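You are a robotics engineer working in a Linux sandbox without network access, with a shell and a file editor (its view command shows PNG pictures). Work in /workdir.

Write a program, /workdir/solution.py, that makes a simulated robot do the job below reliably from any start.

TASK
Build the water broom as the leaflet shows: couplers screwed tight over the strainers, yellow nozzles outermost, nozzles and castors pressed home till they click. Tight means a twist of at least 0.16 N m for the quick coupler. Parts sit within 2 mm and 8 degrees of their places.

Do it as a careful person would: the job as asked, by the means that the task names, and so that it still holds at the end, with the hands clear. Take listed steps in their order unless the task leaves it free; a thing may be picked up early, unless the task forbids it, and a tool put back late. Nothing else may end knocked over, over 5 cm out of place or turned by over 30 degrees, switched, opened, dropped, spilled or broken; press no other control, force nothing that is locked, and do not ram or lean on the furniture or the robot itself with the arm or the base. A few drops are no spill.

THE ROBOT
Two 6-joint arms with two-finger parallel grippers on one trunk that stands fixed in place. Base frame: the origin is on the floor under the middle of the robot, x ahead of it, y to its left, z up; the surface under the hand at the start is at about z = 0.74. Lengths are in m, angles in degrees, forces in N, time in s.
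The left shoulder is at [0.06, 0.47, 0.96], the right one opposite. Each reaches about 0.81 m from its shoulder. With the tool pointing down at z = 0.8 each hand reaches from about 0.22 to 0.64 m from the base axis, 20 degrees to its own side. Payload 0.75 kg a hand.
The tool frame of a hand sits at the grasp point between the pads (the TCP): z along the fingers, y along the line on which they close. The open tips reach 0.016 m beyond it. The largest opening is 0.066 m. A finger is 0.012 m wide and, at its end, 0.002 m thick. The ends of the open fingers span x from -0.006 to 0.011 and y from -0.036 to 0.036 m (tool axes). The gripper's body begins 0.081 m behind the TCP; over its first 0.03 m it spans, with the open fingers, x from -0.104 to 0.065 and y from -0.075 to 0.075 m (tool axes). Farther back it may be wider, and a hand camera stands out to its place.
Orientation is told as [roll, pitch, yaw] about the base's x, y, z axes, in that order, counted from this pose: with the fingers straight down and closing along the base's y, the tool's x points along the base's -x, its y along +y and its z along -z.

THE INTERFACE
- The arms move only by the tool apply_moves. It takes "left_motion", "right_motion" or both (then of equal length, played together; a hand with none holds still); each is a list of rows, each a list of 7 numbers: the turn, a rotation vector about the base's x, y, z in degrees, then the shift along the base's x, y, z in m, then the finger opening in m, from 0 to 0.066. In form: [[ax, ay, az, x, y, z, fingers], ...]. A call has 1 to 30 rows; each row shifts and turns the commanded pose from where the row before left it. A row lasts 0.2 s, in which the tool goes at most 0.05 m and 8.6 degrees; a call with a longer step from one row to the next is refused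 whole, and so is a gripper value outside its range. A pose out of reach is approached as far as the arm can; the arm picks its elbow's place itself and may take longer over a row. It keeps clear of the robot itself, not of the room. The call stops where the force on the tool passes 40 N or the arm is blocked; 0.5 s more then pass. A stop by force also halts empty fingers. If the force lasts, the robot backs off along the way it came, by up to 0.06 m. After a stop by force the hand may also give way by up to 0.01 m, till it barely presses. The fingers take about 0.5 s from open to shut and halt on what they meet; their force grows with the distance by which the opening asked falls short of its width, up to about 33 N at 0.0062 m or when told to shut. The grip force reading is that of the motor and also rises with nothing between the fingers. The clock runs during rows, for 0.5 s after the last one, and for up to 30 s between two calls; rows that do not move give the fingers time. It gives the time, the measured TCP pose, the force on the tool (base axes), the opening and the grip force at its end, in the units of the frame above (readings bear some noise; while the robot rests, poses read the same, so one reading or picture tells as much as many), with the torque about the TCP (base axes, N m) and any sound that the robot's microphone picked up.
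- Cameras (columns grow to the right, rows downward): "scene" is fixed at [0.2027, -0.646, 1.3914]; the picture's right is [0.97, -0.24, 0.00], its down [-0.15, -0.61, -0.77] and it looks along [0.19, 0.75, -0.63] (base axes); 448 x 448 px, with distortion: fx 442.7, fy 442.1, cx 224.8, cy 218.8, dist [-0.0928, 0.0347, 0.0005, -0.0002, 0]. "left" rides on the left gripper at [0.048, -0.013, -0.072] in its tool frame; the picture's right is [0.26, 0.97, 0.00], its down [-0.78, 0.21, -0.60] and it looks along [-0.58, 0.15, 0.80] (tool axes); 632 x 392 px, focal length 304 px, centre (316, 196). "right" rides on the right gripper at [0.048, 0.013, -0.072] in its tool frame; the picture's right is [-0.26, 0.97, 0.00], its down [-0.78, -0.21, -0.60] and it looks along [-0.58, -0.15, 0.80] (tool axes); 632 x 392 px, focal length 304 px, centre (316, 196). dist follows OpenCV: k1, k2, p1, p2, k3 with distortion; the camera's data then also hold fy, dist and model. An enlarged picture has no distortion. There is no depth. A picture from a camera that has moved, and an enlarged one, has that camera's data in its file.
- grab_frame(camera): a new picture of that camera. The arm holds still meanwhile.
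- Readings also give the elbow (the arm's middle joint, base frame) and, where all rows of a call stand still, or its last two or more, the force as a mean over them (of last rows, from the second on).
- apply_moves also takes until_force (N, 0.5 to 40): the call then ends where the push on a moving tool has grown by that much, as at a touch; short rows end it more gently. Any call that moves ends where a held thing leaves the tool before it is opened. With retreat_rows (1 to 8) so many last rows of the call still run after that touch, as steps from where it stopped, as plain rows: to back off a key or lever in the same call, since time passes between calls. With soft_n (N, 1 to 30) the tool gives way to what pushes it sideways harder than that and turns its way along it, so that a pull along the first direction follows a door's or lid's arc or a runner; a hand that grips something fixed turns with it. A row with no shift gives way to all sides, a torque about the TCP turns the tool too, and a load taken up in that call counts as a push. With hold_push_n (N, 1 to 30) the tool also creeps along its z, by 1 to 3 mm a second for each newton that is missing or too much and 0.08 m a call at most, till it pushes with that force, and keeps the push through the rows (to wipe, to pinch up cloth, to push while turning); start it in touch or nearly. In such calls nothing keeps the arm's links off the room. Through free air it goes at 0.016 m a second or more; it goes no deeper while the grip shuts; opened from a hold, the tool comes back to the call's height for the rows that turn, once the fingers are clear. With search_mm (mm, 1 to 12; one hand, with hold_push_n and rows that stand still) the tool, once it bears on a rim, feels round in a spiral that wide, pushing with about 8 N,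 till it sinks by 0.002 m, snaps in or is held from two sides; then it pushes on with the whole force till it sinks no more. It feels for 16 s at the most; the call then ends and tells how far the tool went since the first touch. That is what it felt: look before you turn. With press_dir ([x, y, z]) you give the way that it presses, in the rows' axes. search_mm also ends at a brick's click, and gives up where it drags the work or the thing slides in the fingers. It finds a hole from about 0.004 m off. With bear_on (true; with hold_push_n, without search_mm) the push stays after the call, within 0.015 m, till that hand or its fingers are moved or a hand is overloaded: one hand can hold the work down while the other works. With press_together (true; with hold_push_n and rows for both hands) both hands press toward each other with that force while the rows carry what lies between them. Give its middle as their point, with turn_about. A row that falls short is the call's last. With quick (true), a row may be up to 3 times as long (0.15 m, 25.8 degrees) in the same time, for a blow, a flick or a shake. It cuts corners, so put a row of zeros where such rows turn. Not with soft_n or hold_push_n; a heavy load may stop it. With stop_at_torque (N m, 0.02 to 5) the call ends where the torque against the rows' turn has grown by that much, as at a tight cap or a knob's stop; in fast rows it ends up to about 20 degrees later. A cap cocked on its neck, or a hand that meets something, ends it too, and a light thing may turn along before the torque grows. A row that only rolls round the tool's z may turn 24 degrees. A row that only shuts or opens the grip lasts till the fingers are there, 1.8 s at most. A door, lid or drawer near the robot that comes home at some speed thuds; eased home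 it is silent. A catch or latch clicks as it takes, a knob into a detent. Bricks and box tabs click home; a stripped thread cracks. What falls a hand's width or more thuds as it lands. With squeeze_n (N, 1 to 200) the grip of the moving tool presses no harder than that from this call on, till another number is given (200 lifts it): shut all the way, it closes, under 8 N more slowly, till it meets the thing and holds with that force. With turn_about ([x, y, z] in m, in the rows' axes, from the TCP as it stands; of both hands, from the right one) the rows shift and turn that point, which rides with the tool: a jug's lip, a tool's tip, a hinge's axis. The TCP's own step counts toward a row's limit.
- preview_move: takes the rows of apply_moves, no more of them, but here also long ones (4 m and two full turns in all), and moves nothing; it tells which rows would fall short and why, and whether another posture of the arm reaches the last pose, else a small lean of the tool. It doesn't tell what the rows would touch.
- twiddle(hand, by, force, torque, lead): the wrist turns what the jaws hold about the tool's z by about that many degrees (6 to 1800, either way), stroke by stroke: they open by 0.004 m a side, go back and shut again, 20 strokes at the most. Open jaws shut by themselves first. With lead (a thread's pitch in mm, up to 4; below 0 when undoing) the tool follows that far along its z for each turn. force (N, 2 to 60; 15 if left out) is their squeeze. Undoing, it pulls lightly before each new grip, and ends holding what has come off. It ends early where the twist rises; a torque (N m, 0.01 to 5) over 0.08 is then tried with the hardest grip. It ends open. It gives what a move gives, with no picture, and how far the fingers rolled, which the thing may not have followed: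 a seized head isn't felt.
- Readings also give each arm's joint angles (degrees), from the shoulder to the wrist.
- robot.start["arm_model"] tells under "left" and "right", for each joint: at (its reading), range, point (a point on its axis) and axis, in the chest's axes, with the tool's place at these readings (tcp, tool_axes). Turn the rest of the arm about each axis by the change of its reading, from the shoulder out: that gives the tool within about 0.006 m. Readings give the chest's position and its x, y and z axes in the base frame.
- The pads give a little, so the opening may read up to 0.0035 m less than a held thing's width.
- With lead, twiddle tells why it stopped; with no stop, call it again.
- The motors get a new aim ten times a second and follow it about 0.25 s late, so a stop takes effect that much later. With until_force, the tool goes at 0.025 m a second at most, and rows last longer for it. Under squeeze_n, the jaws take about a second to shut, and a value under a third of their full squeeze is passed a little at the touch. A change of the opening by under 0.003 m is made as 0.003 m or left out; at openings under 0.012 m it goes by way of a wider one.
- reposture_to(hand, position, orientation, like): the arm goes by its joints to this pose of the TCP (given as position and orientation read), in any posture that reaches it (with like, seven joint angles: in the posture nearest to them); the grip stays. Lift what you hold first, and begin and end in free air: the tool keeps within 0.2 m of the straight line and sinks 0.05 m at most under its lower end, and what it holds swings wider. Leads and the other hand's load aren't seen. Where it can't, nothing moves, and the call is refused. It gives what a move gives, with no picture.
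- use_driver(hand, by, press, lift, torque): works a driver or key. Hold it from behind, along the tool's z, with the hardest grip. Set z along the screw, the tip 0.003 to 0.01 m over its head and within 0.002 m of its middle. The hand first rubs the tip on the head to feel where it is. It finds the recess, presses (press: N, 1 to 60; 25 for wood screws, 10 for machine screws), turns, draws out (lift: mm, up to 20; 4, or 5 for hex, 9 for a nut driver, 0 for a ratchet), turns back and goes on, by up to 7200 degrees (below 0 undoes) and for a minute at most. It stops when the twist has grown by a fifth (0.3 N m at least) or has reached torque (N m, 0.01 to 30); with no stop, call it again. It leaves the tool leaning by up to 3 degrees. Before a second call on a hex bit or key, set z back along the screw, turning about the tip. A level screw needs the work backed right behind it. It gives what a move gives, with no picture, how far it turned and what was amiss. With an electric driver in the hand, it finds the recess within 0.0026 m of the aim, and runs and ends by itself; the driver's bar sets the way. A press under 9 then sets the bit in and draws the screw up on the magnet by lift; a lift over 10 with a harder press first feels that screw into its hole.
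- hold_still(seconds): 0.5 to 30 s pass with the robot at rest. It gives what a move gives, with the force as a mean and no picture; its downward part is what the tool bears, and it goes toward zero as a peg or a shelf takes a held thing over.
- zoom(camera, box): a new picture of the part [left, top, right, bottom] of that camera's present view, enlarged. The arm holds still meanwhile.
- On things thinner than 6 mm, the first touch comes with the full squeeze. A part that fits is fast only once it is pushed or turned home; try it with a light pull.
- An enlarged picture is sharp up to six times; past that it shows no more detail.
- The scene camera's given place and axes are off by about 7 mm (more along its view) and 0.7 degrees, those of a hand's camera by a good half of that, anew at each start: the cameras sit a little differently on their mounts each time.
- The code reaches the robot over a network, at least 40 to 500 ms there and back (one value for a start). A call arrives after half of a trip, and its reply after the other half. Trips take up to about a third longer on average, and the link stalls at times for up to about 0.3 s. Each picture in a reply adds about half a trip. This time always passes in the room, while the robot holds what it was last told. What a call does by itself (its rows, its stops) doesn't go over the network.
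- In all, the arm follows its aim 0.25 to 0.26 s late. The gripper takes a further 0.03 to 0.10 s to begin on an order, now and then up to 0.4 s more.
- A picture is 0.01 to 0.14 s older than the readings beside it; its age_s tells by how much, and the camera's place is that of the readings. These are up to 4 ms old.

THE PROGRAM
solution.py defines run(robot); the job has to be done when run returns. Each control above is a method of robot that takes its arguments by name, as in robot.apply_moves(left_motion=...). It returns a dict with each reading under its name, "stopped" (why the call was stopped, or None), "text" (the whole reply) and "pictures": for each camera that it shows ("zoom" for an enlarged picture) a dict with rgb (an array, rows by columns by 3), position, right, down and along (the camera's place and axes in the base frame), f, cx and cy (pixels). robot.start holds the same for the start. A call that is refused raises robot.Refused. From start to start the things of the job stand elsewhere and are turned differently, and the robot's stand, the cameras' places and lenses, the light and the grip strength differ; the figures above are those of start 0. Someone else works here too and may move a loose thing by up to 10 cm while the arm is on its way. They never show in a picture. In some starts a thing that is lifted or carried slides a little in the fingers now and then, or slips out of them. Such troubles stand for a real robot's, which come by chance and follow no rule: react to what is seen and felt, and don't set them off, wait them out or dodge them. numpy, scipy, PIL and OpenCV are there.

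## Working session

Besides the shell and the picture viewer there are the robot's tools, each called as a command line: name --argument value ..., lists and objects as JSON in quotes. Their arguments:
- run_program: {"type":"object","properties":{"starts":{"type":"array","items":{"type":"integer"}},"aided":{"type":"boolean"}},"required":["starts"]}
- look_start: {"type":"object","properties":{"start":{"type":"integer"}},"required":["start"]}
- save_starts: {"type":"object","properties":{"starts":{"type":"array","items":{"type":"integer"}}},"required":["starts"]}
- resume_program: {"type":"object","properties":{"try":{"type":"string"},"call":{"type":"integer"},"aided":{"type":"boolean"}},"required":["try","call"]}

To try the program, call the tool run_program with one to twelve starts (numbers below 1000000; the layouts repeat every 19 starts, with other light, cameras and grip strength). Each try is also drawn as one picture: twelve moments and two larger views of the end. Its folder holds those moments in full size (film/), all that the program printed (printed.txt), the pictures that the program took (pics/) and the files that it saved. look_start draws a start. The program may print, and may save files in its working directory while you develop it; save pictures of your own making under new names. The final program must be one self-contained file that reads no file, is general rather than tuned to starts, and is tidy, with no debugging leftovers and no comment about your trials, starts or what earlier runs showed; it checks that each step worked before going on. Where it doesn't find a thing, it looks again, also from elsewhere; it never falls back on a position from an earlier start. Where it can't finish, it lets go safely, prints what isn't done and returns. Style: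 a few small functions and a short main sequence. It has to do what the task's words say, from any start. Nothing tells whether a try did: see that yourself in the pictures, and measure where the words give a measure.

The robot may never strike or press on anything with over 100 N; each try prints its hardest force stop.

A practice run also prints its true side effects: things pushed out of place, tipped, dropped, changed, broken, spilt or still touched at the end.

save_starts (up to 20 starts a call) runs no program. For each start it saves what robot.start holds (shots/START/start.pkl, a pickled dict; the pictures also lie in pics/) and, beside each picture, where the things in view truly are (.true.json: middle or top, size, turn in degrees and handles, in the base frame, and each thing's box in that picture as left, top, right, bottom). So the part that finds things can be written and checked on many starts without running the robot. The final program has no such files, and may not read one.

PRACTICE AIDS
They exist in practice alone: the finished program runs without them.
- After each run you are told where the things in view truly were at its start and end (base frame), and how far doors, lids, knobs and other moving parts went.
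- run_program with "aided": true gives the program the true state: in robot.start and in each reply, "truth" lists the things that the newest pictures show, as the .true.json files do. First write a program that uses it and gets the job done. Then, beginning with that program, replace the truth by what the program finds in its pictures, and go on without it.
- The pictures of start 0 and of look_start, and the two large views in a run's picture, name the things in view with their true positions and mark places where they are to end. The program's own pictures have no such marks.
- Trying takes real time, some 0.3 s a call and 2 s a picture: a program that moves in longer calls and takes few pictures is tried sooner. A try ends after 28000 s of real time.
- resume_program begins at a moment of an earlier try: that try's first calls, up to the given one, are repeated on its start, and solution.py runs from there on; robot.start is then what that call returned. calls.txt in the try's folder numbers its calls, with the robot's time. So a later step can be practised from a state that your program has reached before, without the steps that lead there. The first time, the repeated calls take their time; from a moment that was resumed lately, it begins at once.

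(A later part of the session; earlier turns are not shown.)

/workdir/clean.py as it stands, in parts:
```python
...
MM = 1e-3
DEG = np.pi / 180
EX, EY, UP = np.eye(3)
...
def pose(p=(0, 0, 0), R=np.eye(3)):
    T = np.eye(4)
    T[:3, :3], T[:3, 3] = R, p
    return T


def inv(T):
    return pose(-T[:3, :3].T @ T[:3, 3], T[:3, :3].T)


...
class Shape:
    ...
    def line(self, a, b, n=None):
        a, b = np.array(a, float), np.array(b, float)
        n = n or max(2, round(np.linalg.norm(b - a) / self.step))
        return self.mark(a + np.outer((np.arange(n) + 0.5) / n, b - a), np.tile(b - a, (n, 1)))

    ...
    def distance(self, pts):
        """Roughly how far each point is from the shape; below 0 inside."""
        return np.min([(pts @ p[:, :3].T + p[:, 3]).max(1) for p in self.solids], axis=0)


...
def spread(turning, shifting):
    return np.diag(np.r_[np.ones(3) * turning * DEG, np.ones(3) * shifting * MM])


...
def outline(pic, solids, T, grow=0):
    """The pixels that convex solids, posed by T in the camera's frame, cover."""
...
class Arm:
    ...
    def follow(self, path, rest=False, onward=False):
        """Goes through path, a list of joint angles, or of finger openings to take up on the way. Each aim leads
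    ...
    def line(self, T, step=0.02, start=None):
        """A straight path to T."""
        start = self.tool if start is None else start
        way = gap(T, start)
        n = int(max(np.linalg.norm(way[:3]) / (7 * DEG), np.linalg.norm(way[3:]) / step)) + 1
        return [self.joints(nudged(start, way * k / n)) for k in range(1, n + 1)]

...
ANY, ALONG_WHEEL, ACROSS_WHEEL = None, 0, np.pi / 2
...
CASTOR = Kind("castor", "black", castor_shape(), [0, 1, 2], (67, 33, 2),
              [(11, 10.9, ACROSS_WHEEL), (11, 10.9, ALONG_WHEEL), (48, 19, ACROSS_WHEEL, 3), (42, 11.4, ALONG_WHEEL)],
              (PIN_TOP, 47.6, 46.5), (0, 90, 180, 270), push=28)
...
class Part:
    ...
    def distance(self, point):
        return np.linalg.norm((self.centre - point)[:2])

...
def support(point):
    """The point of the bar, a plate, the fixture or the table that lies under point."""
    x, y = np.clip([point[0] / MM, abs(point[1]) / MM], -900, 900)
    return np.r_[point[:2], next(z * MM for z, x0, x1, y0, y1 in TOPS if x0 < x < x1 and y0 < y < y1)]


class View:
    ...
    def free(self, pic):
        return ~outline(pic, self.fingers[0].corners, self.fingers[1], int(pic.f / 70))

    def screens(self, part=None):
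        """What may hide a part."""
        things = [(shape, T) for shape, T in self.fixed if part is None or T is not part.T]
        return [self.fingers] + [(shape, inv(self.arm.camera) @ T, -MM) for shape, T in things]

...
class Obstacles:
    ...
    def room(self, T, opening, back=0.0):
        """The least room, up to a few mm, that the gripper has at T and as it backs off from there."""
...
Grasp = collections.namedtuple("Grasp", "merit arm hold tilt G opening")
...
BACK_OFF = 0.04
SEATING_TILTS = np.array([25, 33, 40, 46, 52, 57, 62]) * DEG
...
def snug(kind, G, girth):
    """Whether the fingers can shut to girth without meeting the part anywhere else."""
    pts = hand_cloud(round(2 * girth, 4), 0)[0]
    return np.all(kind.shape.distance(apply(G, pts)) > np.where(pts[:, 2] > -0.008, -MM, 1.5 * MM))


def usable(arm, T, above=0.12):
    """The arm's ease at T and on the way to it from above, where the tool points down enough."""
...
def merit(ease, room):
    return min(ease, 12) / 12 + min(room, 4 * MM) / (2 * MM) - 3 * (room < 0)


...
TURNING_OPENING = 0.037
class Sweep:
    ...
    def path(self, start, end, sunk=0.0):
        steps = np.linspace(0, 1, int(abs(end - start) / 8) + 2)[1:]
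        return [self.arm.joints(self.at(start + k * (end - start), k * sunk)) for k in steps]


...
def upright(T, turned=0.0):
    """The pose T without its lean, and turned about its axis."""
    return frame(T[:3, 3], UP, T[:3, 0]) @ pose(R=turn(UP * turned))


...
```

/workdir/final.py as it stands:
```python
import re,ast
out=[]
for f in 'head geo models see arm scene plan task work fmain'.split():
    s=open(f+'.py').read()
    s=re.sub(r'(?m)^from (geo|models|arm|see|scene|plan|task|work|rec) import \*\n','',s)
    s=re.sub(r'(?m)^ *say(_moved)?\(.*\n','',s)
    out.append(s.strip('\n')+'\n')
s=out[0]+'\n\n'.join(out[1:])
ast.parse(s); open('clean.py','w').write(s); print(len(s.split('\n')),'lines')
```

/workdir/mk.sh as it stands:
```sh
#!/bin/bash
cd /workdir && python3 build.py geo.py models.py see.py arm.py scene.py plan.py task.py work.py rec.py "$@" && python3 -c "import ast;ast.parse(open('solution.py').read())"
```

```bash
cd /workdir && cp clean.py /tmp/clean_before.py && awk 'length>120{print FNR": "$0}' clean.py
```

```text
374:         shape.solid(np.r_[tip, root + np.outer([1, 0, 0, 1], [4, 0, 0])]).line(tip[0], tip[3], 4).line(tip[0], tip[1], 12)
440:     inward = pic.sample(trace.uv[:, None] + 2 * trace.normal[:, None], outline(pic, shape.corners, T).astype(np.float32))
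504: FIRST_DOUBT = np.r_[np.array([1, 0.7, 0.9, 2.5, 2, 2.5, 0.4, 0.4, 1.2]) * DEG, 0.025, 0.025, 0.004, spread(0.6, 2).diagonal()]
615:         return min(np.minimum(q - JOINT_LOW, JOINT_HIGH - q).min(), (np.hypot(out, up.clip(0)).min() - TRUNK_RADIUS) / MM)
691:         """A path to T that rises over the ceiling (heights by x), takes up the opening, crosses, and comes straight down."""
780: YELLOW, GREEN = (Kind(colour + " nozzle", colour, nozzle_shape(), [1], (26, 19.5, 15), [(20.5, 10.5, ANY), (3, 5.5, ANY)],
915:             self.share, self.count, tool, _ = self.fit_bench([self.pic, pic], self.arm.tool, spread(0.4, 1), False, 0.6 * MM)
952:             for v, u in np.argwhere((blur > least) & (blur == cv2.dilate(blur, np.ones((int(3 * size * scale) | 1,) * 2)))):
1101:             options.append((merit(ease, obstacles.room(T @ grasp.G, 2 * grasp.hold.girth + 8 * MM, BACK_OFF)) + ease / 100, T))
1139:         return {arm: [tilt for tilt in SEATING_TILTS if any(reaches(arm, tilt, a) for a in arounds)] for arm in self.arms}
1284:     for arm, hold, side, tilt, askew in itertools.product(arms, CASTOR.holds[2:], (0, np.pi), SEATING_TILTS, (0, -0.2, 0.2)):
1286:         for by, gain in turns if usable(arm, upright(start, askew) @ G, 0.05) > 0 and snug(CASTOR, G, hold.girth) else ():
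1290:                 worth = gain + merit(ease, min(obstacles.room(T, opening, BACK_OFF) for T in path[::3])) - 5 * abs(askew)
1404:             known = any(p.kind in kinds and p.score > LIKELY and p.distance(point) < 0.5 * size + 0.002 for p in self.parts)
1412:         rivals = [p for p in self.parts if p.distance(part.centre) < (0.022 if p.kind is part.kind is CASTOR else 0.012)]
1508:             anew, _, pose_ = recognise(pic, arm.camera, [kind], support(part.centre), arm.table, view.free(pic), view.screens())
1524:         freedom = np.kron(np.eye(2), inv(arm.mount)[:3, :3]) * np.r_[np.array([1.5, 6, 1.5]) * DEG, 3 * MM, 0.7 * MM, 3 * MM]
1670:         arm.follow([TURNING_OPENING] + sweep.path(azimuth, sweep.door) + arm.line(door @ pose(-UP * BACK_OFF), 0.01, door),
```

```bash
cd /workdir && python3 - <<'E'
def rep(f,a,b):
    s=open(f).read(); assert s.count(a)==1,(f,a,s.count(a)); open(f,'w').write(s.replace(a,b))
rep('models.py','''[4, 0, 0])]).line(tip[0], tip[3], 4).line(tip[0], tip[1], 12)
        shape.line(tip[1], mid[1], 20).line(tip[3], mid[3], 20)''','''[4, 0, 0])])
        shape.line(tip[0], tip[3], 4).line(tip[0], tip[1], 12).line(tip[1], mid[1], 20).line(tip[3], mid[3], 20)''')
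rep('see.py','''2 * trace.normal[:, None], outline(pic, shape.corners, T).astype(np.float32))''','''2 * trace.normal[:, None],
                        outline(pic, shape.corners, T).astype(np.float32))''')
rep('arm.py','''0.025, 0.025, 0.004, spread(0.6, 2).diagonal()]''','''0.025, 0.025, 0.004,
                    spread(0.6, 2).diagonal()]''')
rep('arm.py','''JOINT_HIGH - q).min(), (np.hypot''','''JOINT_HIGH - q).min(),
                   (np.hypot''')
rep('arm.py','''"""A path to T that rises over the ceiling (heights by x), takes up the opening, crosses, and comes straight down."""''','''"""A path to T that rises over the ceiling (heights by x), takes up the opening, crosses and comes down."""''')
rep('scene.py','''(26, 19.5, 15), [(20.5, 10.5, ANY), (3, 5.5, ANY)],
                      (68.5, 61.5, 55.5), push=22) for colour''','''(26, 19.5, 15),
                      [(20.5, 10.5, ANY), (3, 5.5, ANY)], (68.5, 61.5, 55.5), push=22)
                 for colour''')
rep('scene.py','''self.arm.tool, spread(0.4, 1), False, 0.6 * MM)''','''self.arm.tool, spread(0.4, 1),
                                                             False, 0.6 * MM)''')
rep('scene.py','''            for v, u in np.argwhere((blur > least) & (blur == cv2.dilate(blur, np.ones((int(3 * size * scale) | 1,) * 2)))):''','''            peaks = blur == cv2.dilate(blur, np.ones((int(3 * size * scale) | 1,) * 2))
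            for v, u in np.argwhere(peaks & (blur > least)):''')
rep('plan.py','''            options.append((merit(ease, obstacles.room(T @ grasp.G, 2 * grasp.hold.girth + 8 * MM, BACK_OFF)) + ease / 100, T))''','''            room = obstacles.room(T @ grasp.G, 2 * grasp.hold.girth + 8 * MM, BACK_OFF)
            options.append((merit(ease, room) + ease / 100, T))''')
rep('plan.py','''for a in arounds)] for arm in self.arms}''','''for a in arounds)]
                for arm in self.arms}''')
rep('plan.py','''    for arm, hold, side, tilt, askew in itertools.product(arms, CASTOR.holds[2:], (0, np.pi), SEATING_TILTS, (0, -0.2, 0.2)):
''','''    for arm, hold, side, tilt, askew in itertools.product(arms, CASTOR.holds[2:], (0, np.pi), SEATING_TILTS,
                                                          (0, -0.2, 0.2)):
''')
rep('plan.py','''        for by, gain in turns if usable(arm, upright(start, askew) @ G, 0.05) > 0 and snug(CASTOR, G, hold.girth) else ():
''','''        if usable(arm, upright(start, askew) @ G, 0.05) <= 0 or not snug(CASTOR, G, hold.girth):
            continue
        for by, gain in turns:
''')
rep('plan.py','''                worth = gain + merit(ease, min(obstacles.room(T, opening, BACK_OFF) for T in path[::3])) - 5 * abs(askew)
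                yield Grasp(worth - abs(tilt - 40 * DEG), arm,''','''                room = min(obstacles.room(T, opening, BACK_OFF) for T in path[::3])
                worth = gain + merit(ease, room) - 5 * abs(askew) - abs(tilt - 40 * DEG)
                yield Grasp(worth, arm,''')
rep('task.py','''p.distance(point) < 0.5 * size + 0.002 for p in self.parts)''','''p.distance(point) < 0.5 * size + 0.002
                        for p in self.parts)''')
rep('task.py','''        rivals = [p for p in self.parts if p.distance(part.centre) < (0.022 if p.kind is part.kind is CASTOR else 0.012)]''','''        rivals = [p for p in self.parts
                  if p.distance(part.centre) < (0.022 if p.kind is part.kind is CASTOR else 0.012)]''')
rep('work.py','''support(part.centre), arm.table, view.free(pic), view.screens())''','''support(part.centre), arm.table, view.free(pic),
                                       view.screens())''')
rep('work.py','''        freedom = np.kron(np.eye(2), inv(arm.mount)[:3, :3]) * np.r_[np.array([1.5, 6, 1.5]) * DEG, 3 * MM, 0.7 * MM, 3 * MM]''','''        play = np.r_[np.array([1.5, 6, 1.5]) * DEG, np.array([3, 0.7, 3]) * MM]
        freedom = np.kron(np.eye(2), inv(arm.mount)[:3, :3]) * play''')
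rep('work.py','''        arm.follow([TURNING_OPENING] + sweep.path(azimuth, sweep.door) + arm.line(door @ pose(-UP * BACK_OFF), 0.01, door),
                   rest=True, onward=True)''','''        way_out = arm.line(door @ pose(-UP * BACK_OFF), 0.01, door)
        arm.follow([TURNING_OPENING] + sweep.path(azimuth, sweep.door) + way_out, rest=True, onward=True)''')
E
python3 final.py; awk 'length>120{print FNR": "$0}' clean.py; python3 - <<'E'
import ast,difflib
a,b=(ast.unparse(ast.parse(open(f).read())).split('\n') for f in('/tmp/clean_before.py','/workdir/clean.py'))
for l in difflib.unified_diff(a,b,lineterm='',n=0): print(l[:190])
E
grep -n "say\|U6\|MOVED\|open(\|pickle\|truth\|start [0-9]" clean.py; python3 -m pyflakes clean.py 2>&1 | head; sed -n 1,20p clean.py; tail -35 clean.py
```

```text
1888 lines
--- 
+++ 
@@ -330,2 +330,2 @@
-        shape.solid(np.r_[tip, root + np.outer([1, 0, 0, 1], [4, 0, 0])]).line(tip[0], tip[3], 4).line(tip[0], tip[1], 12)
-        shape.line(tip[1], mid[1], 20).line(tip[3], mid[3], 20)
+        shape.solid(np.r_[tip, root + np.outer([1, 0, 0, 1], [4, 0, 0])])
+        shape.line(tip[0], tip[3], 4).line(tip[0], tip[1], 12).line(tip[1], mid[1], 20).line(tip[3], mid[3], 20)
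@@ -621 +621 @@
-        """A path to T that rises over the ceiling (heights by x), takes up the opening, crosses, and comes straight down."""
+        """A path to T that rises over the ceiling (heights by x), takes up the opening, crosses and comes down."""
@@ -858 +858,2 @@
-            for v, u in np.argwhere((blur > least) & (blur == cv2.dilate(blur, np.ones((int(3 * size * scale) | 1,) * 2)))):
+            peaks = blur == cv2.dilate(blur, np.ones((int(3 * size * scale) | 1,) * 2))
+            for v, u in np.argwhere(peaks & (blur > least)):
@@ -993 +994,2 @@
-            options.append((merit(ease, obstacles.room(T @ grasp.G, 2 * grasp.hold.girth + 8 * MM, BACK_OFF)) + ease / 100, T))
+            room = obstacles.room(T @ grasp.G, 2 * grasp.hold.girth + 8 * MM, BACK_OFF)
+            options.append((merit(ease, room) + ease / 100, T))
@@ -1162 +1164,3 @@
-        for by, gain in turns if usable(arm, upright(start, askew) @ G, 0.05) > 0 and snug(CASTOR, G, hold.girth) else ():
+        if usable(arm, upright(start, askew) @ G, 0.05) <= 0 or not snug(CASTOR, G, hold.girth):
+            continue
+        for by, gain in turns:
@@ -1166,2 +1170,3 @@
-                worth = gain + merit(ease, min((obstacles.room(T, opening, BACK_OFF) for T in path[::3]))) - 5 * abs(askew)
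-                yield (Grasp(worth - abs(tilt - 40 * DEG), arm, hold, tilt, inv(start) @ path[0], opening), by - askew)
+                room = min((obstacles.room(T, opening, BACK_OFF) for T in path[::3]))
+                worth = gain + merit(ease, room) - 5 * abs(askew) - abs(tilt - 40 * DEG)
+                yield (Grasp(worth, arm, hold, tilt, inv(start) @ path[0], opening), by - askew)
@@ -1375 +1380,2 @@
-        freedom = np.kron(np.eye(2), inv(arm.mount)[:3, :3]) * np.r_[np.array([1.5, 6, 1.5]) * DEG, 3 * MM, 0.7 * MM, 3 * MM]
+        play = np.r_[np.array([1.5, 6, 1.5]) * DEG, np.array([3, 0.7, 3]) * MM]
+        freedom = np.kron(np.eye(2), inv(arm.mount)[:3, :3]) * play
@@ -1521 +1527,2 @@
-        arm.follow([TURNING_OPENING] + sweep.path(azimuth, sweep.door) + arm.line(door @ pose(-UP * BACK_OFF), 0.01, door), rest=True, onward=True)
+        way_out = arm.line(door @ pose(-UP * BACK_OFF), 0.01, door)
+        arm.follow([TURNING_OPENING] + sweep.path(azimuth, sweep.door) + way_out, rest=True, onward=True)
python3.13: No module named pyflakes
"""Builds the water broom: strainers, couplers, nozzles, spacers and castors, in the leaflet's order.

The arms' readings are too coarse for the work, so every look also fits a model of the spray bar's bench to the
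picture and corrects the arm by it. Parts are found by colour and outline, grasps are planned round what lies near,
and each step is checked by sight, by its click or by the twist that it takes.
"""
import collections
import functools
import itertools
import re

import cv2
import numpy as np
from scipy.spatial import ConvexHull
from scipy.spatial.transform import Rotation

MM = 1e-3
DEG = np.pi / 180
EX, EY, UP = np.eye(3)

                T = arm.tool @ arm.grip
                arm.follow(arm.line(shifted(arm.tool, UP * (support(T[:3, 3])[2] - arm.held.kind.lowest(T))), 0.004))
                self.let_go(arm)
        for arm in self.arms:
            if not arm.parked:
                self.park(arm)


# ---------------------------------------------------------------- the job

def steps(job):
    """The leaflet's steps in order, each a kind of part and its place along the bar. The ports nearest to the
    robot's middle come first, so that a hand can come in from the free side."""
    middle = np.mean([arm.root[1, 3] for arm in job.arms])
    ports = sorted(PORTS, key=lambda y: abs(y * MM - middle))
    return ([(STRAINER, y) for y in ports] + [(COUPLER, y) for y in ports]
            + [(YELLOW if y in (PORTS[0], PORTS[-1]) else GREEN, y) for y in ports]
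            + [(SPACER, y) for y in PINS] + [(CASTOR, y) for y in PINS])


def run(robot):
    job, done = Job(robot), 0
    try:
        job.find_bench()
        for _ in range(2):
            job.hunt(KINDS)
        for kind, y in steps(job):
            job.mount(kind, y)
            done += 1
        print("The water broom is built.")
    except (Stuck, robot.Refused) as why:
        left = ", ".join(f"{kind.name} at {y:.0f} mm" for kind, y in steps(job)[done:])
        print(f"Stopped: {why}. Not done, by place along the bar: {left}.")
    finally:
        job.stand_clear()
```

```bash
cd /workdir && cp clean.py solution.py && md5sum solution.py && cp solution.py bak11/final_v1.py && python3 -c "import solution" && ls -d runs/*_start{106,107,108,109,110,111,112,114,118,119,122,132} 2>/dev/null
```

```text
0a91e18626498c84a3d446b118b473c9  solution.py
```

run_program --starts '[106,107,108,109,110,111,112,114,118,119,122,132]'

```text
start 106: the program ran to its end; ended at 1873 s after 944 calls; force stops 0; side effects: none; picture: runs/045_start106/film.png
truly, at the start (base frame, m): jet strainer middle [0.487, 0.0, 0.75], turned 32.0 degrees; jet strainer middle [0.328, 0.064, 0.75], turned 149.0 degrees; jet strainer middle [0.341, 0.209, 0.747], turned 87.0 degrees; jet strainer middle [0.547, -0.271, 0.75], turned 35.0 degrees; height spacer middle [0.343, -0.098, 0.747], turned 81.0 degrees; height spacer middle [0.437, 0.034, 0.764], turned -173.0 degrees; quick coupler middle [0.327, -0.193, 0.753], turned 165.0 degrees; quick coupler middle [0.492, -0.185, 0.753], turned -101.0 degrees; quick coupler middle [0.425, -0.015, 0.753], turned -25.0 degrees; quick coupler middle [0.397, 0.164, 0.77], turned 167.0 degrees; yellow nozzle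 middle [0.494, -0.114, 0.75], turned 154.0 degrees; green nozzle middle [0.299, -0.045, 0.75], turned 134.0 degrees; green nozzle middle [0.357, 0.012, 0.75], turned -7.0 degrees; yellow nozzle middle [0.472, -0.061, 0.75], turned -105.0 degrees; swivel castor middle [0.486, 0.127, 0.752], turned 166.0 degrees; swivel castor middle [0.384, -0.261, 0.752], turned -17.0 degrees
truly, at the end (base frame, m): height spacer middle [0.55, -0.156, 0.781], turned 71.0 degrees; height spacer middle [0.55, 0.145, 0.781], turned -121.0 degrees; quick coupler middle [0.55, 0.022, 0.792], turned -120.0 degrees; quick coupler middle [0.55, -0.09, 0.792], turned -164.0 degrees; quick coupler middle [0.55, -0.034, 0.792], turned 166.0 degrees; quick coupler middle [0.55, 0.078, 0.792], turned 160.0 degrees; yellow nozzle middle [0.55, 0.078, 0.811], turned -166.0 degrees; green nozzle middle [0.55, -0.034, 0.811], turned -132.0 degrees; green nozzle middle [0.55, 0.022, 0.811], turned -111.0 degrees; yellow nozzle middle [0.55, -0.09, 0.81], turned -137.0 degrees; swivel castor middle [0.55, 0.141, 0.822], turned -88.0 degrees; swivel castor middle [0.55, -0.159, 0.822], turned -92.0 degrees; adjusting knob middle [0.505, 0.53, 0.853], turned -90.0 degrees; scrap dish middle [0.385, 0.38, 0.752], turned -90.0 degrees; new piston middle [0.545, 0.395, 0.79], turned -90.0 degrees
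Trying again: the green nozzle is no longer where it was.
The water broom is built.

start 107: the program ran to its end; ended at 2005 s after 1024 calls; force stops 0; side effects: none; picture: runs/045_start107/film.png
truly, at the start (base frame, m): jet strainer middle [0.506, 0.077, 0.75], turned -165.0 degrees; jet strainer middle [0.499, 0.167, 0.75], turned 143.0 degrees; jet strainer middle [0.406, 0.058, 0.75], turned 118.0 degrees; jet strainer middle [0.454, 0.019, 0.75], turned -13.0 degrees; height spacer middle [0.353, 0.294, 0.747], turned 23.0 degrees; height spacer middle [0.418, -0.073, 0.764], turned -65.0 degrees; quick coupler middle [0.318, 0.021, 0.753], turned -7.0 degrees; quick coupler middle [0.472, 0.29, 0.753], turned 4.0 degrees; quick coupler middle [0.313, -0.147, 0.753], turned 30.0 degrees; quick coupler middle [0.478, -0.213, 0.753], turned -99.0 degrees; yellow nozzle middle [0.299, 0.099, 0.75], turned 65.0 degrees; green nozzle middle [0.354, 0.086, 0.75], turned -105.0 degrees; green nozzle middle [0.54, -0.195, 0.75], turned -93.0 degrees; yellow nozzle middle [0.445, 0.06, 0.75], turned -97.0 degrees; swivel castor middle [0.294, 0.199, 0.752], turned 172.0 degrees; swivel castor middle [0.308, -0.082, 0.752], turned -27.0 degrees
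truly, at the end (base frame, m): height spacer middle [0.55, 0.194, 0.781], turned 99.0 degrees; height spacer middle [0.55, -0.106, 0.781], turned -137.0 degrees; quick coupler middle [0.55, 0.072, 0.792], turned 168.0 degrees; quick coupler middle [0.55, 0.128, 0.792], turned 165.0 degrees; quick coupler middle [0.55, -0.04, 0.792], turned -135.0 degrees; quick coupler middle [0.55, 0.016, 0.792], turned -161.0 degrees; yellow nozzle middle [0.55, -0.04, 0.811], turned 154.0 degrees; green nozzle middle [0.55, 0.072, 0.81], turned -129.0 degrees; green nozzle middle [0.55, 0.016, 0.81], turned -127.0 degrees; yellow nozzle middle [0.55, 0.129, 0.811], turned 169.0 degrees; swivel castor middle [0.55, 0.191, 0.822], turned -88.0 degrees; swivel castor middle [0.55, -0.109, 0.822], turned -92.0 degrees; adjusting knob middle [0.505, 0.58, 0.853], turned -90.0 degrees; scrap dish middle [0.385, 0.43, 0.752], turned -90.0 degrees; new piston middle [0.545, 0.445, 0.79], turned -90.0 degrees; diaphragm plate middle [0.595, -0.575, 0.748], turned -90.0 degrees
Trying again: the strainer slipped out of the fingers.
The water broom is built.

start 108: the program ran to its end; ended at 2162 s after 934 calls; force stops 0; side effects: none; picture: runs/045_start108/film.png
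truly, at the start (base frame, m): jet strainer middle [0.322, 0.104, 0.75], turned 0.0 degrees; jet strainer middle [0.285, 0.111, 0.75], turned -64.0 degrees; jet strainer middle [0.41, -0.008, 0.75], turned -25.0 degrees; jet strainer middle [0.31, -0.148, 0.75], turned 71.0 degrees; height spacer middle [0.398, -0.08, 0.764], turned -3.0 degrees; height spacer middle [0.359, 0.005, 0.747], turned 117.0 degrees; quick coupler middle [0.445, 0.246, 0.753], turned 131.0 degrees; quick coupler middle [0.495, 0.119, 0.753], turned -58.0 degrees; quick coupler middle [0.383, -0.264, 0.753], turned 100.0 degrees; quick coupler middle [0.495, -0.146, 0.753], turned 86.0 degrees; yellow nozzle middle [0.278, 0.214, 0.75], turned 52.0 degrees; green nozzle middle [0.313, 0.036, 0.75], turned 51.0 degrees; green nozzle middle [0.316, -0.024, 0.75], turned -107.0 degrees; yellow nozzle middle [0.274, -0.085, 0.75], turned 17.0 degrees; swivel castor middle [0.451, 0.009, 0.752], turned 72.0 degrees; swivel castor middle [0.491, -0.255, 0.752], turned -173.0 degrees
truly, at the end (base frame, m): height spacer middle [0.549, 0.145, 0.781], turned 2.0 degrees; height spacer middle [0.549, -0.156, 0.781], turned 97.0 degrees; quick coupler middle [0.549, 0.078, 0.792], turned 164.0 degrees; quick coupler middle [0.55, -0.034, 0.792], turned 134.0 degrees; quick coupler middle [0.55, 0.022, 0.792], turned -144.0 degrees; quick coupler middle [0.55, -0.09, 0.792], turned -157.0 degrees; yellow nozzle middle [0.55, -0.09, 0.81], turned 88.0 degrees; green nozzle middle [0.55, 0.023, 0.811], turned -147.0 degrees; green nozzle middle [0.55, -0.033, 0.81], turned 154.0 degrees; yellow nozzle middle [0.549, 0.079, 0.81], turned 109.0 degrees; swivel castor middle [0.549, 0.141, 0.822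], turned -90.0 degrees; swivel castor middle [0.55, -0.159, 0.822], turned -93.0 degrees; adjusting knob middle [0.505, 0.53, 0.853], turned -90.0 degrees; scrap dish middle [0.385, 0.38, 0.752], turned -90.0 degrees; new piston middle [0.545, 0.395, 0.79], turned -90.0 degrees
The water broom is built.

start 109: the program ran to its end; ended at 1959 s after 873 calls; force stops 0; side effects: none; picture: runs/045_start109/film.png
truly, at the start (base frame, m): jet strainer middle [0.455, 0.251, 0.75], turned 132.0 degrees; jet strainer middle [0.331, 0.089, 0.75], turned 81.0 degrees; jet strainer middle [0.471, -0.181, 0.75], turned 155.0 degrees; jet strainer middle [0.358, 0.216, 0.75], turned -162.0 degrees; height spacer middle [0.333, 0.03, 0.747], turned -117.0 degrees; height spacer middle [0.403, 0.15, 0.764], turned 35.0 degrees; quick coupler middle [0.322, -0.224, 0.753], turned 73.0 degrees; quick coupler middle [0.313, 0.202, 0.753], turned 59.0 degrees; quick coupler middle [0.344, -0.165, 0.758], turned -175.0 degrees; quick coupler middle [0.519, -0.223, 0.753], turned 78.0 degrees; yellow nozzle middle [0.303, -0.138, 0.75], turned -173.0 degrees; green nozzle middle [0.546, 0.276, 0.75], turned -89.0 degrees; green nozzle middle [0.492, -0.048, 0.75], turned 43.0 degrees; yellow nozzle middle [0.291, 0.131, 0.75], turned -17.0 degrees; swivel castor middle [0.359, 0.267, 0.752], turned 67.0 degrees; swivel castor middle [0.322, -0.042, 0.752], turned 145.0 degrees
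truly, at the end (base frame, m): height spacer middle [0.549, -0.156, 0.781], turned -162.0 degrees; height spacer middle [0.55, 0.145, 0.781], turned 34.0 degrees; quick coupler middle [0.55, 0.022, 0.792], turned -150.0 degrees; quick coupler middle [0.55, 0.078, 0.792], turned 166.0 degrees; quick coupler middle [0.55, -0.09, 0.792], turned -177.0 degrees; yellow nozzle middle [0.55, 0.079, 0.811], turned -150.0 degrees; green nozzle middle [0.55, 0.023, 0.811], turned 174.0 degrees; yellow nozzle middle [0.55, -0.089, 0.811], turned 113.0 degrees; swivel castor middle [0.55, 0.141, 0.822], turned -92.0 degrees; swivel castor middle [0.55, -0.159, 0.822], turned -89.0 degrees; adjusting knob middle [0.505, 0.53, 0.853], turned -90.0 degrees; scrap dish middle [0.385, 0.38, 0.752], turned -90.0 degrees; new piston middle [0.545, 0.395, 0.79], turned -90.0 degrees
Trying again: the yellow nozzle is no longer where it was.
The water broom is built.

start 110: the program ran to its end; ended at 2127 s after 1008 calls; force stops 0; side effects: none; picture: runs/045_start110/film.png
truly, at the start (base frame, m): jet strainer middle [0.359, -0.025, 0.75], turned 50.0 degrees; jet strainer middle [0.321, -0.095, 0.75], turned -86.0 degrees; jet strainer middle [0.353, 0.024, 0.75], turned 104.0 degrees; jet strainer middle [0.46, -0.332, 0.75], turned 178.0 degrees; height spacer middle [0.544, -0.228, 0.747], turned -59.0 degrees; height spacer middle [0.382, -0.3, 0.747], turned -139.0 degrees; quick coupler middle [0.395, 0.107, 0.753], turned -130.0 degrees; quick coupler middle [0.423, 0.184, 0.753], turned 98.0 degrees; quick coupler middle [0.368, -0.087, 0.753], turned 88.0 degrees; quick coupler middle [0.457, -0.054, 0.753], turned -117.0 degrees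; yellow nozzle middle [0.472, 0.214, 0.75], turned -62.0 degrees; green nozzle middle [0.544, 0.075, 0.75], turned 22.0 degrees; green nozzle middle [0.323, -0.184, 0.75], turned -65.0 degrees; yellow nozzle middle [0.379, -0.154, 0.75], turned 48.0 degrees; swivel castor middle [0.469, 0.093, 0.769], turned 42.0 degrees; swivel castor middle [0.454, -0.183, 0.769], turned 34.0 degrees
truly, at the end (base frame, m): height spacer middle [0.6, -0.205, 0.781], turned -28.0 degrees; height spacer middle [0.6, 0.095, 0.781], turned 178.0 degrees; quick coupler middle [0.6, -0.139, 0.792], turned -42.0 degrees; quick coupler middle [0.6, -0.027, 0.792], turned 146.0 degrees; quick coupler middle [0.6, 0.029, 0.792], turned -24.0 degrees; quick coupler middle [0.6, -0.083, 0.792], turned -6.0 degrees; yellow nozzle middle [0.6, 0.029, 0.81], turned 140.0 degrees; green nozzle middle [0.6, -0.083, 0.812], turned -175.0 degrees; green nozzle middle [0.6, -0.027, 0.811], turned -152.0 degrees; yellow nozzle middle [0.6, -0.139, 0.81], turned 174.0 degrees; swivel castor middle [0.599, 0.092, 0.822], turned -91.0 degrees; swivel castor middle [0.6, -0.208, 0.822], turned -91.0 degrees; adjusting knob middle [0.555, 0.48, 0.853], turned -90.0 degrees; scrap dish middle [0.435, 0.33, 0.752], turned -90.0 degrees; new piston middle [0.595, 0.345, 0.79], turned -90.0 degrees
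Trying again: the coupler is no longer where it was.
Trying again: the right hand did not get to its place.
Trying again: the castor slipped out of the fingers.
The water broom is built.

start 111: the program ran to its end; ended at 1987 s after 981 calls; force stops 0; side effects: none; picture: runs/045_start111/film.png
truly, at the start (base frame, m): jet strainer middle [0.339, 0.02, 0.75], turned 41.0 degrees; jet strainer middle [0.322, 0.131, 0.75], turned 177.0 degrees; jet strainer middle [0.325, -0.109, 0.75], turned 57.0 degrees; jet strainer middle [0.503, 0.0, 0.75], turned 48.0 degrees; height spacer middle [0.503, -0.048, 0.751], turned 55.0 degrees; height spacer middle [0.36, -0.032, 0.751], turned -104.0 degrees; quick coupler middle [0.43, 0.16, 0.77], turned -101.0 degrees; quick coupler middle [0.311, 0.089, 0.753], turned 155.0 degrees; quick coupler middle [0.421, 0.282, 0.753], turned -170.0 degrees; quick coupler middle [0.442, 0.008, 0.753], turned 15.0 degrees; yellow nozzle middle [0.329, 0.257, 0.75], turned 146.0 degrees; green nozzle middle [0.29, 0.022, 0.75], turned 126.0 degrees; green nozzle middle [0.559, -0.252, 0.75], turned 119.0 degrees; yellow nozzle middle [0.377, -0.273, 0.75], turned -115.0 degrees; swivel castor middle [0.444, 0.08, 0.769], turned 104.0 degrees; swivel castor middle [0.312, -0.202, 0.752], turned -97.0 degrees
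truly, at the end (base frame, m): height spacer middle [0.55, 0.145, 0.781], turned 43.0 degrees; height spacer middle [0.55, -0.155, 0.781], turned 161.0 degrees; quick coupler middle [0.55, 0.023, 0.792], turned 169.0 degrees; quick coupler middle [0.55, -0.033, 0.792], turned 161.0 degrees; quick coupler middle [0.549, 0.079, 0.792], turned -179.0 degrees; quick coupler middle [0.55, -0.089, 0.792], turned -155.0 degrees; yellow nozzle middle [0.55, 0.079, 0.812], turned 108.0 degrees; green nozzle middle [0.55, 0.023, 0.81], turned -154.0 degrees; green nozzle middle [0.55, -0.033, 0.81], turned 138.0 degrees; yellow nozzle middle [0.55, -0.089, 0.811], turned -174.0 degrees; swivel castor middle [0.549, 0.142, 0.822], turned -89.0 degrees; swivel castor middle [0.55, -0.158, 0.822], turned -91.0 degrees; scrap dish middle [0.385, 0.38, 0.752], turned -90.0 degrees; new piston middle [0.545, 0.395, 0.79], turned -90.0 degrees
Trying again: the coupler is no longer where it was.
Trying again: the spacer lies otherwise than it was seen.
The water broom is built.

start 112: the program ran to its end; ended at 1824 s after 939 calls; force stops 0; side effects: none; picture: runs/045_start112/film.png
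truly, at the start (base frame, m): jet strainer middle [0.479, 0.068, 0.75], turned 110.0 degrees; jet strainer middle [0.476, 0.161, 0.75], turned -107.0 degrees; jet strainer middle [0.503, 0.033, 0.75], turned 81.0 degrees; jet strainer middle [0.286, -0.195, 0.75], turned 38.0 degrees; height spacer middle [0.313, 0.173, 0.747], turned -14.0 degrees; height spacer middle [0.323, -0.12, 0.747], turned -76.0 degrees; quick coupler middle [0.318, 0.26, 0.753], turned -81.0 degrees; quick coupler middle [0.355, 0.192, 0.761], turned -156.0 degrees; quick coupler middle [0.347, -0.04, 0.753], turned 16.0 degrees; quick coupler middle [0.417, -0.08, 0.77], turned 20.0 degrees; yellow nozzle middle [0.272, 0.168, 0.75], turned 86.0 degrees; green nozzle middle [0.566, 0.31, 0.75], turned -121.0 degrees; green nozzle middle [0.387, -0.213, 0.75], turned -30.0 degrees; yellow nozzle middle [0.297, 0.012, 0.75], turned 120.0 degrees; swivel castor middle [0.443, -0.005, 0.769], turned -32.0 degrees; swivel castor middle [0.455, -0.199, 0.759], turned -8.0 degrees
truly, at the end (base frame, m): height spacer middle [0.55, 0.195, 0.781], turned 19.0 degrees; height spacer middle [0.55, -0.105, 0.781], turned 111.0 degrees; quick coupler middle [0.55, -0.039, 0.792], turned 167.0 degrees; quick coupler middle [0.55, 0.073, 0.792], turned 136.0 degrees; quick coupler middle [0.55, 0.129, 0.792], turned 174.0 degrees; quick coupler middle [0.55, 0.017, 0.792], turned -136.0 degrees; yellow nozzle middle [0.55, 0.129, 0.81], turned 129.0 degrees; green nozzle middle [0.55, 0.073, 0.81], turned -174.0 degrees; green nozzle middle [0.55, 0.017, 0.81], turned -113.0 degrees; yellow nozzle middle [0.55, -0.039, 0.811], turned -111.0 degrees; swivel castor middle [0.55, -0.108, 0.822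], turned -89.0 degrees; swivel castor middle [0.55, 0.192, 0.822], turned -92.0 degrees; adjusting knob middle [0.505, 0.58, 0.853], turned -90.0 degrees; scrap dish middle [0.385, 0.43, 0.752], turned -90.0 degrees; new piston middle [0.545, 0.445, 0.79], turned -90.0 degrees; diaphragm plate middle [0.595, -0.575, 0.748], turned -90.0 degrees
The water broom is built.

start 114: the program ran to its end; ended at 1919 s after 954 calls; force stops 0; side effects: none; picture: runs/045_start114/film.png
truly, at the start (base frame, m): jet strainer middle [0.485, 0.117, 0.75], turned 96.0 degrees; jet strainer middle [0.374, 0.276, 0.75], turned 76.0 degrees; jet strainer middle [0.279, -0.112, 0.75], turned -61.0 degrees; jet strainer middle [0.445, -0.008, 0.747], turned -171.0 degrees; height spacer middle [0.41, 0.031, 0.764], turned -53.0 degrees; height spacer middle [0.449, -0.122, 0.764], turned -177.0 degrees; quick coupler middle [0.509, 0.215, 0.753], turned 146.0 degrees; quick coupler middle [0.309, 0.05, 0.753], turned 97.0 degrees; quick coupler middle [0.339, -0.082, 0.753], turned -76.0 degrees; quick coupler middle [0.384, 0.133, 0.77], turned 93.0 degrees; yellow nozzle middle [0.471, -0.004, 0.75], turned 24.0 degrees; green nozzle middle [0.271, -0.044, 0.75], turned 176.0 degrees; green nozzle middle [0.345, -0.248, 0.75], turned -136.0 degrees; yellow nozzle middle [0.408, -0.264, 0.75], turned -82.0 degrees; swivel castor middle [0.28, 0.007, 0.752], turned -150.0 degrees; swivel castor middle [0.522, -0.236, 0.752], turned -103.0 degrees
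truly, at the end (base frame, m): height spacer middle [0.55, -0.155, 0.781], turned -37.0 degrees; height spacer middle [0.549, 0.145, 0.781], turned -121.0 degrees; quick coupler middle [0.55, 0.079, 0.792], turned 165.0 degrees; quick coupler middle [0.55, -0.089, 0.792], turned -96.0 degrees; quick coupler middle [0.55, 0.023, 0.792], turned 115.0 degrees; quick coupler middle [0.55, -0.033, 0.792], turned -118.0 degrees; yellow nozzle middle [0.55, -0.09, 0.811], turned -22.0 degrees; green nozzle middle [0.55, -0.034, 0.81], turned -103.0 degrees; green nozzle middle [0.55, 0.022, 0.811], turned -155.0 degrees; yellow nozzle middle [0.549, 0.078, 0.811], turned -156.0 degrees; swivel castor middle [0.55, 0.142, 0.822], turned -88.0 degrees; swivel castor middle [0.55, -0.158, 0.822], turned -89.0 degrees; adjusting knob middle [0.505, 0.53, 0.853], turned -90.0 degrees
The water broom is built.

start 118: the program ran to its end; ended at 2165 s after 948 calls; force stops 0; side effects: none; picture: runs/045_start118/film.png
truly, at the start (base frame, m): jet strainer middle [0.301, -0.059, 0.75], turned 33.0 degrees; jet strainer middle [0.501, 0.019, 0.75], turned -61.0 degrees; jet strainer middle [0.475, 0.236, 0.75], turned 33.0 degrees; jet strainer middle [0.492, -0.268, 0.75], turned -134.0 degrees; height spacer middle [0.497, 0.097, 0.747], turned 172.0 degrees; height spacer middle [0.337, -0.187, 0.747], turned -93.0 degrees; quick coupler middle [0.339, -0.236, 0.753], turned -176.0 degrees; quick coupler middle [0.351, 0.214, 0.753], turned -10.0 degrees; quick coupler middle [0.301, -0.15, 0.753], turned -68.0 degrees; quick coupler middle [0.486, 0.148, 0.753], turned 171.0 degrees; yellow nozzle middle [0.351, 0.114, 0.75], turned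 21.0 degrees; green nozzle middle [0.345, 0.067, 0.75], turned -62.0 degrees; green nozzle middle [0.349, 0.016, 0.75], turned 127.0 degrees; yellow nozzle middle [0.565, -0.225, 0.75], turned -162.0 degrees; swivel castor middle [0.436, -0.003, 0.752], turned -57.0 degrees; swivel castor middle [0.391, -0.137, 0.769], turned 68.0 degrees
truly, at the end (base frame, m): height spacer middle [0.55, 0.144, 0.781], turned 150.0 degrees; quick coupler middle [0.55, -0.089, 0.792], turned -107.0 degrees; quick coupler middle [0.55, 0.079, 0.792], turned 106.0 degrees; yellow nozzle middle [0.55, 0.079, 0.811], turned -152.0 degrees; yellow nozzle middle [0.55, -0.089, 0.811], turned -127.0 degrees; swivel castor middle [0.549, 0.142, 0.822], turned -95.0 degrees; swivel castor middle [0.549, -0.158, 0.822], turned -92.0 degrees; scrap dish middle [0.385, 0.38, 0.752], turned -90.0 degrees; new piston middle [0.545, 0.395, 0.79], turned -90.0 degrees
Trying again: the fingers did not get hold of the coupler.
The water broom is built.

start 119: the program ran to its end; ended at 1957 s after 931 calls; force stops 0; side effects: none; picture: runs/045_start119/film.png
truly, at the start (base frame, m): jet strainer middle [0.474, 0.006, 0.75], turned 1.0 degrees; jet strainer middle [0.47, 0.072, 0.75], turned 62.0 degrees; jet strainer middle [0.492, 0.288, 0.75], turned 36.0 degrees; jet strainer middle [0.547, -0.091, 0.75], turned 5.0 degrees; height spacer middle [0.42, 0.332, 0.764], turned -19.0 degrees; height spacer middle [0.406, 0.241, 0.764], turned -9.0 degrees; quick coupler middle [0.341, 0.269, 0.753], turned -43.0 degrees; quick coupler middle [0.469, 0.424, 0.753], turned -95.0 degrees; quick coupler middle [0.394, -0.023, 0.77], turned 136.0 degrees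; quick coupler middle [0.43, 0.136, 0.753], turned -149.0 degrees; yellow nozzle middle [0.283, 0.333, 0.75], turned 126.0 degrees; green nozzle middle [0.491, 0.225, 0.75], turned 28.0 degrees; green nozzle middle [0.307, -0.023, 0.75], turned -143.0 degrees; yellow nozzle middle [0.301, 0.083, 0.75], turned -108.0 degrees; swivel castor middle [0.502, 0.352, 0.752], turned -86.0 degrees; swivel castor middle [0.302, 0.032, 0.752], turned 24.0 degrees
truly, at the end (base frame, m): height spacer middle [0.549, -0.006, 0.781], turned -60.0 degrees; height spacer middle [0.55, 0.295, 0.781], turned -6.0 degrees; quick coupler middle [0.55, 0.061, 0.792], turned -72.0 degrees; quick coupler middle [0.55, 0.173, 0.792], turned 179.0 degrees; quick coupler middle [0.55, 0.117, 0.792], turned 163.0 degrees; quick coupler middle [0.55, 0.229, 0.792], turned -158.0 degrees; yellow nozzle middle [0.55, 0.061, 0.811], turned 164.0 degrees; green nozzle middle [0.55, 0.117, 0.811], turned 179.0 degrees; green nozzle middle [0.55, 0.173, 0.81], turned 109.0 degrees; yellow nozzle middle [0.55, 0.229, 0.81], turned 119.0 degrees; swivel castor middle [0.551, 0.292, 0.822], turned -90.0 degrees; swivel castor middle [0.549, -0.008, 0.822], turned -90.0 degrees; scrap dish middle [0.385, 0.53, 0.752], turned -90.0 degrees; adjusting knob middle [0.505, 0.68, 0.853], turned -90.0 degrees; new piston middle [0.545, 0.545, 0.79], turned -90.0 degrees; diaphragm plate middle [0.595, -0.475, 0.748], turned -90.0 degrees
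Trying again: the coupler is no longer where it was.
Trying again: the coupler slipped out of the fingers.
The water broom is built.

start 122: the program ran to its end; ended at 1858 s after 921 calls; force stops 0; side effects: none; picture: runs/045_start122/film.png
truly, at the start (base frame, m): jet strainer middle [0.329, 0.091, 0.75], turned -51.0 degrees; jet strainer middle [0.586, 0.382, 0.75], turned 49.0 degrees; jet strainer middle [0.484, 0.146, 0.75], turned 102.0 degrees; jet strainer middle [0.536, 0.366, 0.75], turned 145.0 degrees; height spacer middle [0.436, 0.429, 0.747], turned 43.0 degrees; height spacer middle [0.306, 0.244, 0.747], turned 16.0 degrees; quick coupler middle [0.482, 0.278, 0.753], turned 9.0 degrees; quick coupler middle [0.294, 0.026, 0.753], turned -178.0 degrees; quick coupler middle [0.319, 0.172, 0.753], turned -149.0 degrees; quick coupler middle [0.349, -0.061, 0.753], turned -101.0 degrees; yellow nozzle middle [0.481, -0.006, 0.75], turned -28.0 degrees; green nozzle middle [0.477, 0.341, 0.75], turned 55.0 degrees; green nozzle middle [0.356, 0.034, 0.75], turned -54.0 degrees; yellow nozzle middle [0.286, -0.036, 0.75], turned 31.0 degrees; swivel castor middle [0.414, 0.124, 0.763], turned 160.0 degrees; swivel castor middle [0.384, 0.188, 0.769], turned 131.0 degrees
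truly, at the end (base frame, m): height spacer middle [0.55, 0.296, 0.781], turned -101.0 degrees; quick coupler middle [0.55, 0.229, 0.792], turned -172.0 degrees; quick coupler middle [0.55, 0.061, 0.792], turned 126.0 degrees; quick coupler middle [0.55, 0.173, 0.792], turned 116.0 degrees; quick coupler middle [0.55, 0.117, 0.792], turned -175.0 degrees; yellow nozzle middle [0.55, 0.229, 0.81], turned -178.0 degrees; green nozzle middle [0.55, 0.117, 0.81], turned 103.0 degrees; green nozzle middle [0.55, 0.173, 0.81], turned 152.0 degrees; swivel castor middle [0.55, 0.292, 0.822], turned -88.0 degrees; scrap dish middle [0.385, 0.53, 0.752], turned -90.0 degrees; adjusting knob middle [0.505, 0.68, 0.853], turned -90.0 degrees; new piston middle [0.545, 0.545, 0.79], turned -90.0 degrees; diaphragm plate middle [0.595, -0.475, 0.748], turned -90.0 degrees
Trying again: the green nozzle is no longer where it was.
Trying again: the castor lies otherwise than it was seen.
The water broom is built.

start 132: the program ran to its end; ended at 1755 s after 917 calls; force stops 0; side effects: none; picture: runs/045_start132/film.png
truly, at the start (base frame, m): jet strainer middle [0.54, -0.233, 0.75], turned -140.0 degrees; jet strainer middle [0.365, 0.005, 0.75], turned -126.0 degrees; jet strainer middle [0.496, 0.29, 0.75], turned -73.0 degrees; jet strainer middle [0.574, -0.23, 0.75], turned 96.0 degrees; height spacer middle [0.5, -0.144, 0.747], turned -65.0 degrees; height spacer middle [0.45, 0.075, 0.764], turned -63.0 degrees; quick coupler middle [0.407, 0.274, 0.753], turned 54.0 degrees; quick coupler middle [0.41, -0.182, 0.77], turned -128.0 degrees; quick coupler middle [0.3, 0.153, 0.753], turned -117.0 degrees; quick coupler middle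 [0.491, -0.284, 0.753], turned -167.0 degrees; yellow nozzle middle [0.326, -0.106, 0.75], turned -31.0 degrees; green nozzle middle [0.287, -0.013, 0.75], turned -23.0 degrees; green nozzle middle [0.282, -0.263, 0.75], turned -144.0 degrees; yellow nozzle middle [0.354, -0.297, 0.75], turned -74.0 degrees; swivel castor middle [0.442, 0.157, 0.769], turned 136.0 degrees; swivel castor middle [0.449, -0.005, 0.752], turned 46.0 degrees
truly, at the end (base frame, m): height spacer middle [0.55, -0.155, 0.781], turned -41.0 degrees; height spacer middle [0.55, 0.145, 0.781], turned -41.0 degrees; quick coupler middle [0.55, -0.089, 0.792], turned -153.0 degrees; quick coupler middle [0.55, 0.023, 0.792], turned 115.0 degrees; quick coupler middle [0.55, 0.079, 0.792], turned -176.0 degrees; yellow nozzle middle [0.55, -0.089, 0.811], turned -101.0 degrees; green nozzle middle [0.55, 0.023, 0.81], turned -9.0 degrees; yellow nozzle middle [0.55, 0.079, 0.81], turned -114.0 degrees; swivel castor middle [0.55, -0.158, 0.822], turned -91.0 degrees; swivel castor middle [0.55, 0.142, 0.822], turned -90.0 degrees; adjusting knob middle [0.505, 0.53, 0.853], turned -90.0 degrees; scrap dish middle [0.385, 0.38, 0.752], turned -90.0 degrees; new piston middle [0.545, 0.395, 0.79], turned -90.0 degrees
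Trying again: the green nozzle is no longer where it was.
The water broom is built.
```

```bash
cd /workdir && md5sum solution.py clean.py && ls runs/045_start118 runs/045_start118/film && ls runs/045_start118/pics | tail -8 && ls runs/045_start118/pics | wc -l && head -c 1500 runs/045_start118/calls.txt && echo ... && tail -5 runs/045_start118/calls.txt | cut -c1-300; grep -c "snap" runs/045_start*/calls.txt
```

```text
0a91e18626498c84a3d446b118b473c9  solution.py
0a91e18626498c84a3d446b118b473c9  clean.py
runs/045_start118:
calls.txt
film
film.png
pics
printed.txt
solution.py

runs/045_start118/film:
00_0s.png
01_58s.png
02_111s.png
03_187s.png
04_312s.png
05_494s.png
06_770s.png
07_1006s.png
08_1240s.png
09_1455s.png
10_1793s.png
11_2165s.png
991_left.json
991_left.png
992_zoom.json
992_zoom.png
995_left.json
995_left.png
996_zoom.json
996_zoom.png
532
1 3.2 s apply_moves
2 6.5 s apply_moves
3 6.8 s grab_frame
4 9.3 s grab_frame
5 10.2 s zoom
6 11.4 s zoom
7 12.7 s zoom
8 13.9 s zoom
9 15.1 s zoom
10 16.5 s zoom
11 22.8 s apply_moves
12 27.3 s apply_moves
13 27.7 s grab_frame
14 29.2 s grab_frame
15 30.0 s zoom
16 35.0 s apply_moves
17 35.4 s grab_frame
18 36.2 s zoom
19 39.9 s apply_moves
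20 40.3 s grab_frame
21 41.1 s zoom
22 42.2 s zoom
23 45.0 s zoom
24 48.9 s zoom
25 51.9 s zoom
26 57.5 s apply_moves
27 57.9 s grab_frame
28 58.7 s zoom
29 60.2 s zoom
30 63.9 s zoom
31 73.0 s apply_moves
32 80.1 s apply_moves
33 82.5 s apply_moves
34 82.9 s grab_frame
35 83.6 s zoom
36 86.4 s apply_moves
37 88.1 s apply_moves
38 89.8 s apply_moves
39 91.8 s apply_moves
40 93.4 s apply_moves
41 93.8 s grab_frame
42 94.5 s zoom
43 98.8 s apply_moves
44 99.2 s grab_frame
45 99.9 s zoom
46 101.9 s apply_moves
47 103.6 s apply_moves
48 104.9 s apply_moves
49 111.4 s apply_moves
50 111.8 s grab_frame
51 112.5 s zoom
52 116.0 s apply_moves
53 116.3 s grab_frame
54 117.1 s zoom
55 125.2 s apply_moves
56 132.3 s apply_moves
57 133.6 s apply_moves
58 133.9 s grab_frame
59 134.7 s zoom
60 137.4 s apply_moves
61 139.1 s apply_moves
62 141.1 s apply_moves
63 142.6 s apply_moves
64 143.0 s grab_frame
65 143.7 s zoom
66 147.9 s apply_moves
67 148.3 s grab_frame
68 149.1 s zoom
69 151.1 s apply_moves
70 152.8 s apply_moves
71 154.1 s apply_moves
72 172.8 s apply_moves
73 174.1 s apply_moves
74 174.5 s grab_frame
75 175.2 s zoom
76 178.6 s apply_moves
7...
944 2153.5 s apply_moves
945 2156.4 s apply_moves
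946 2156.7 s grab_frame
947 2157.6 s zoom
948 2165.0 s apply_moves
runs/045_start106/calls.txt:0
runs/045_start107/calls.txt:0
runs/045_start108/calls.txt:0
runs/045_start109/calls.txt:0
runs/045_start110/calls.txt:0
runs/045_start111/calls.txt:0
runs/045_start112/calls.txt:0
runs/045_start114/calls.txt:0
runs/045_start118/calls.txt:0
runs/045_start119/calls.txt:0
runs/045_start122/calls.txt:0
runs/045_start132/calls.txt:0
```

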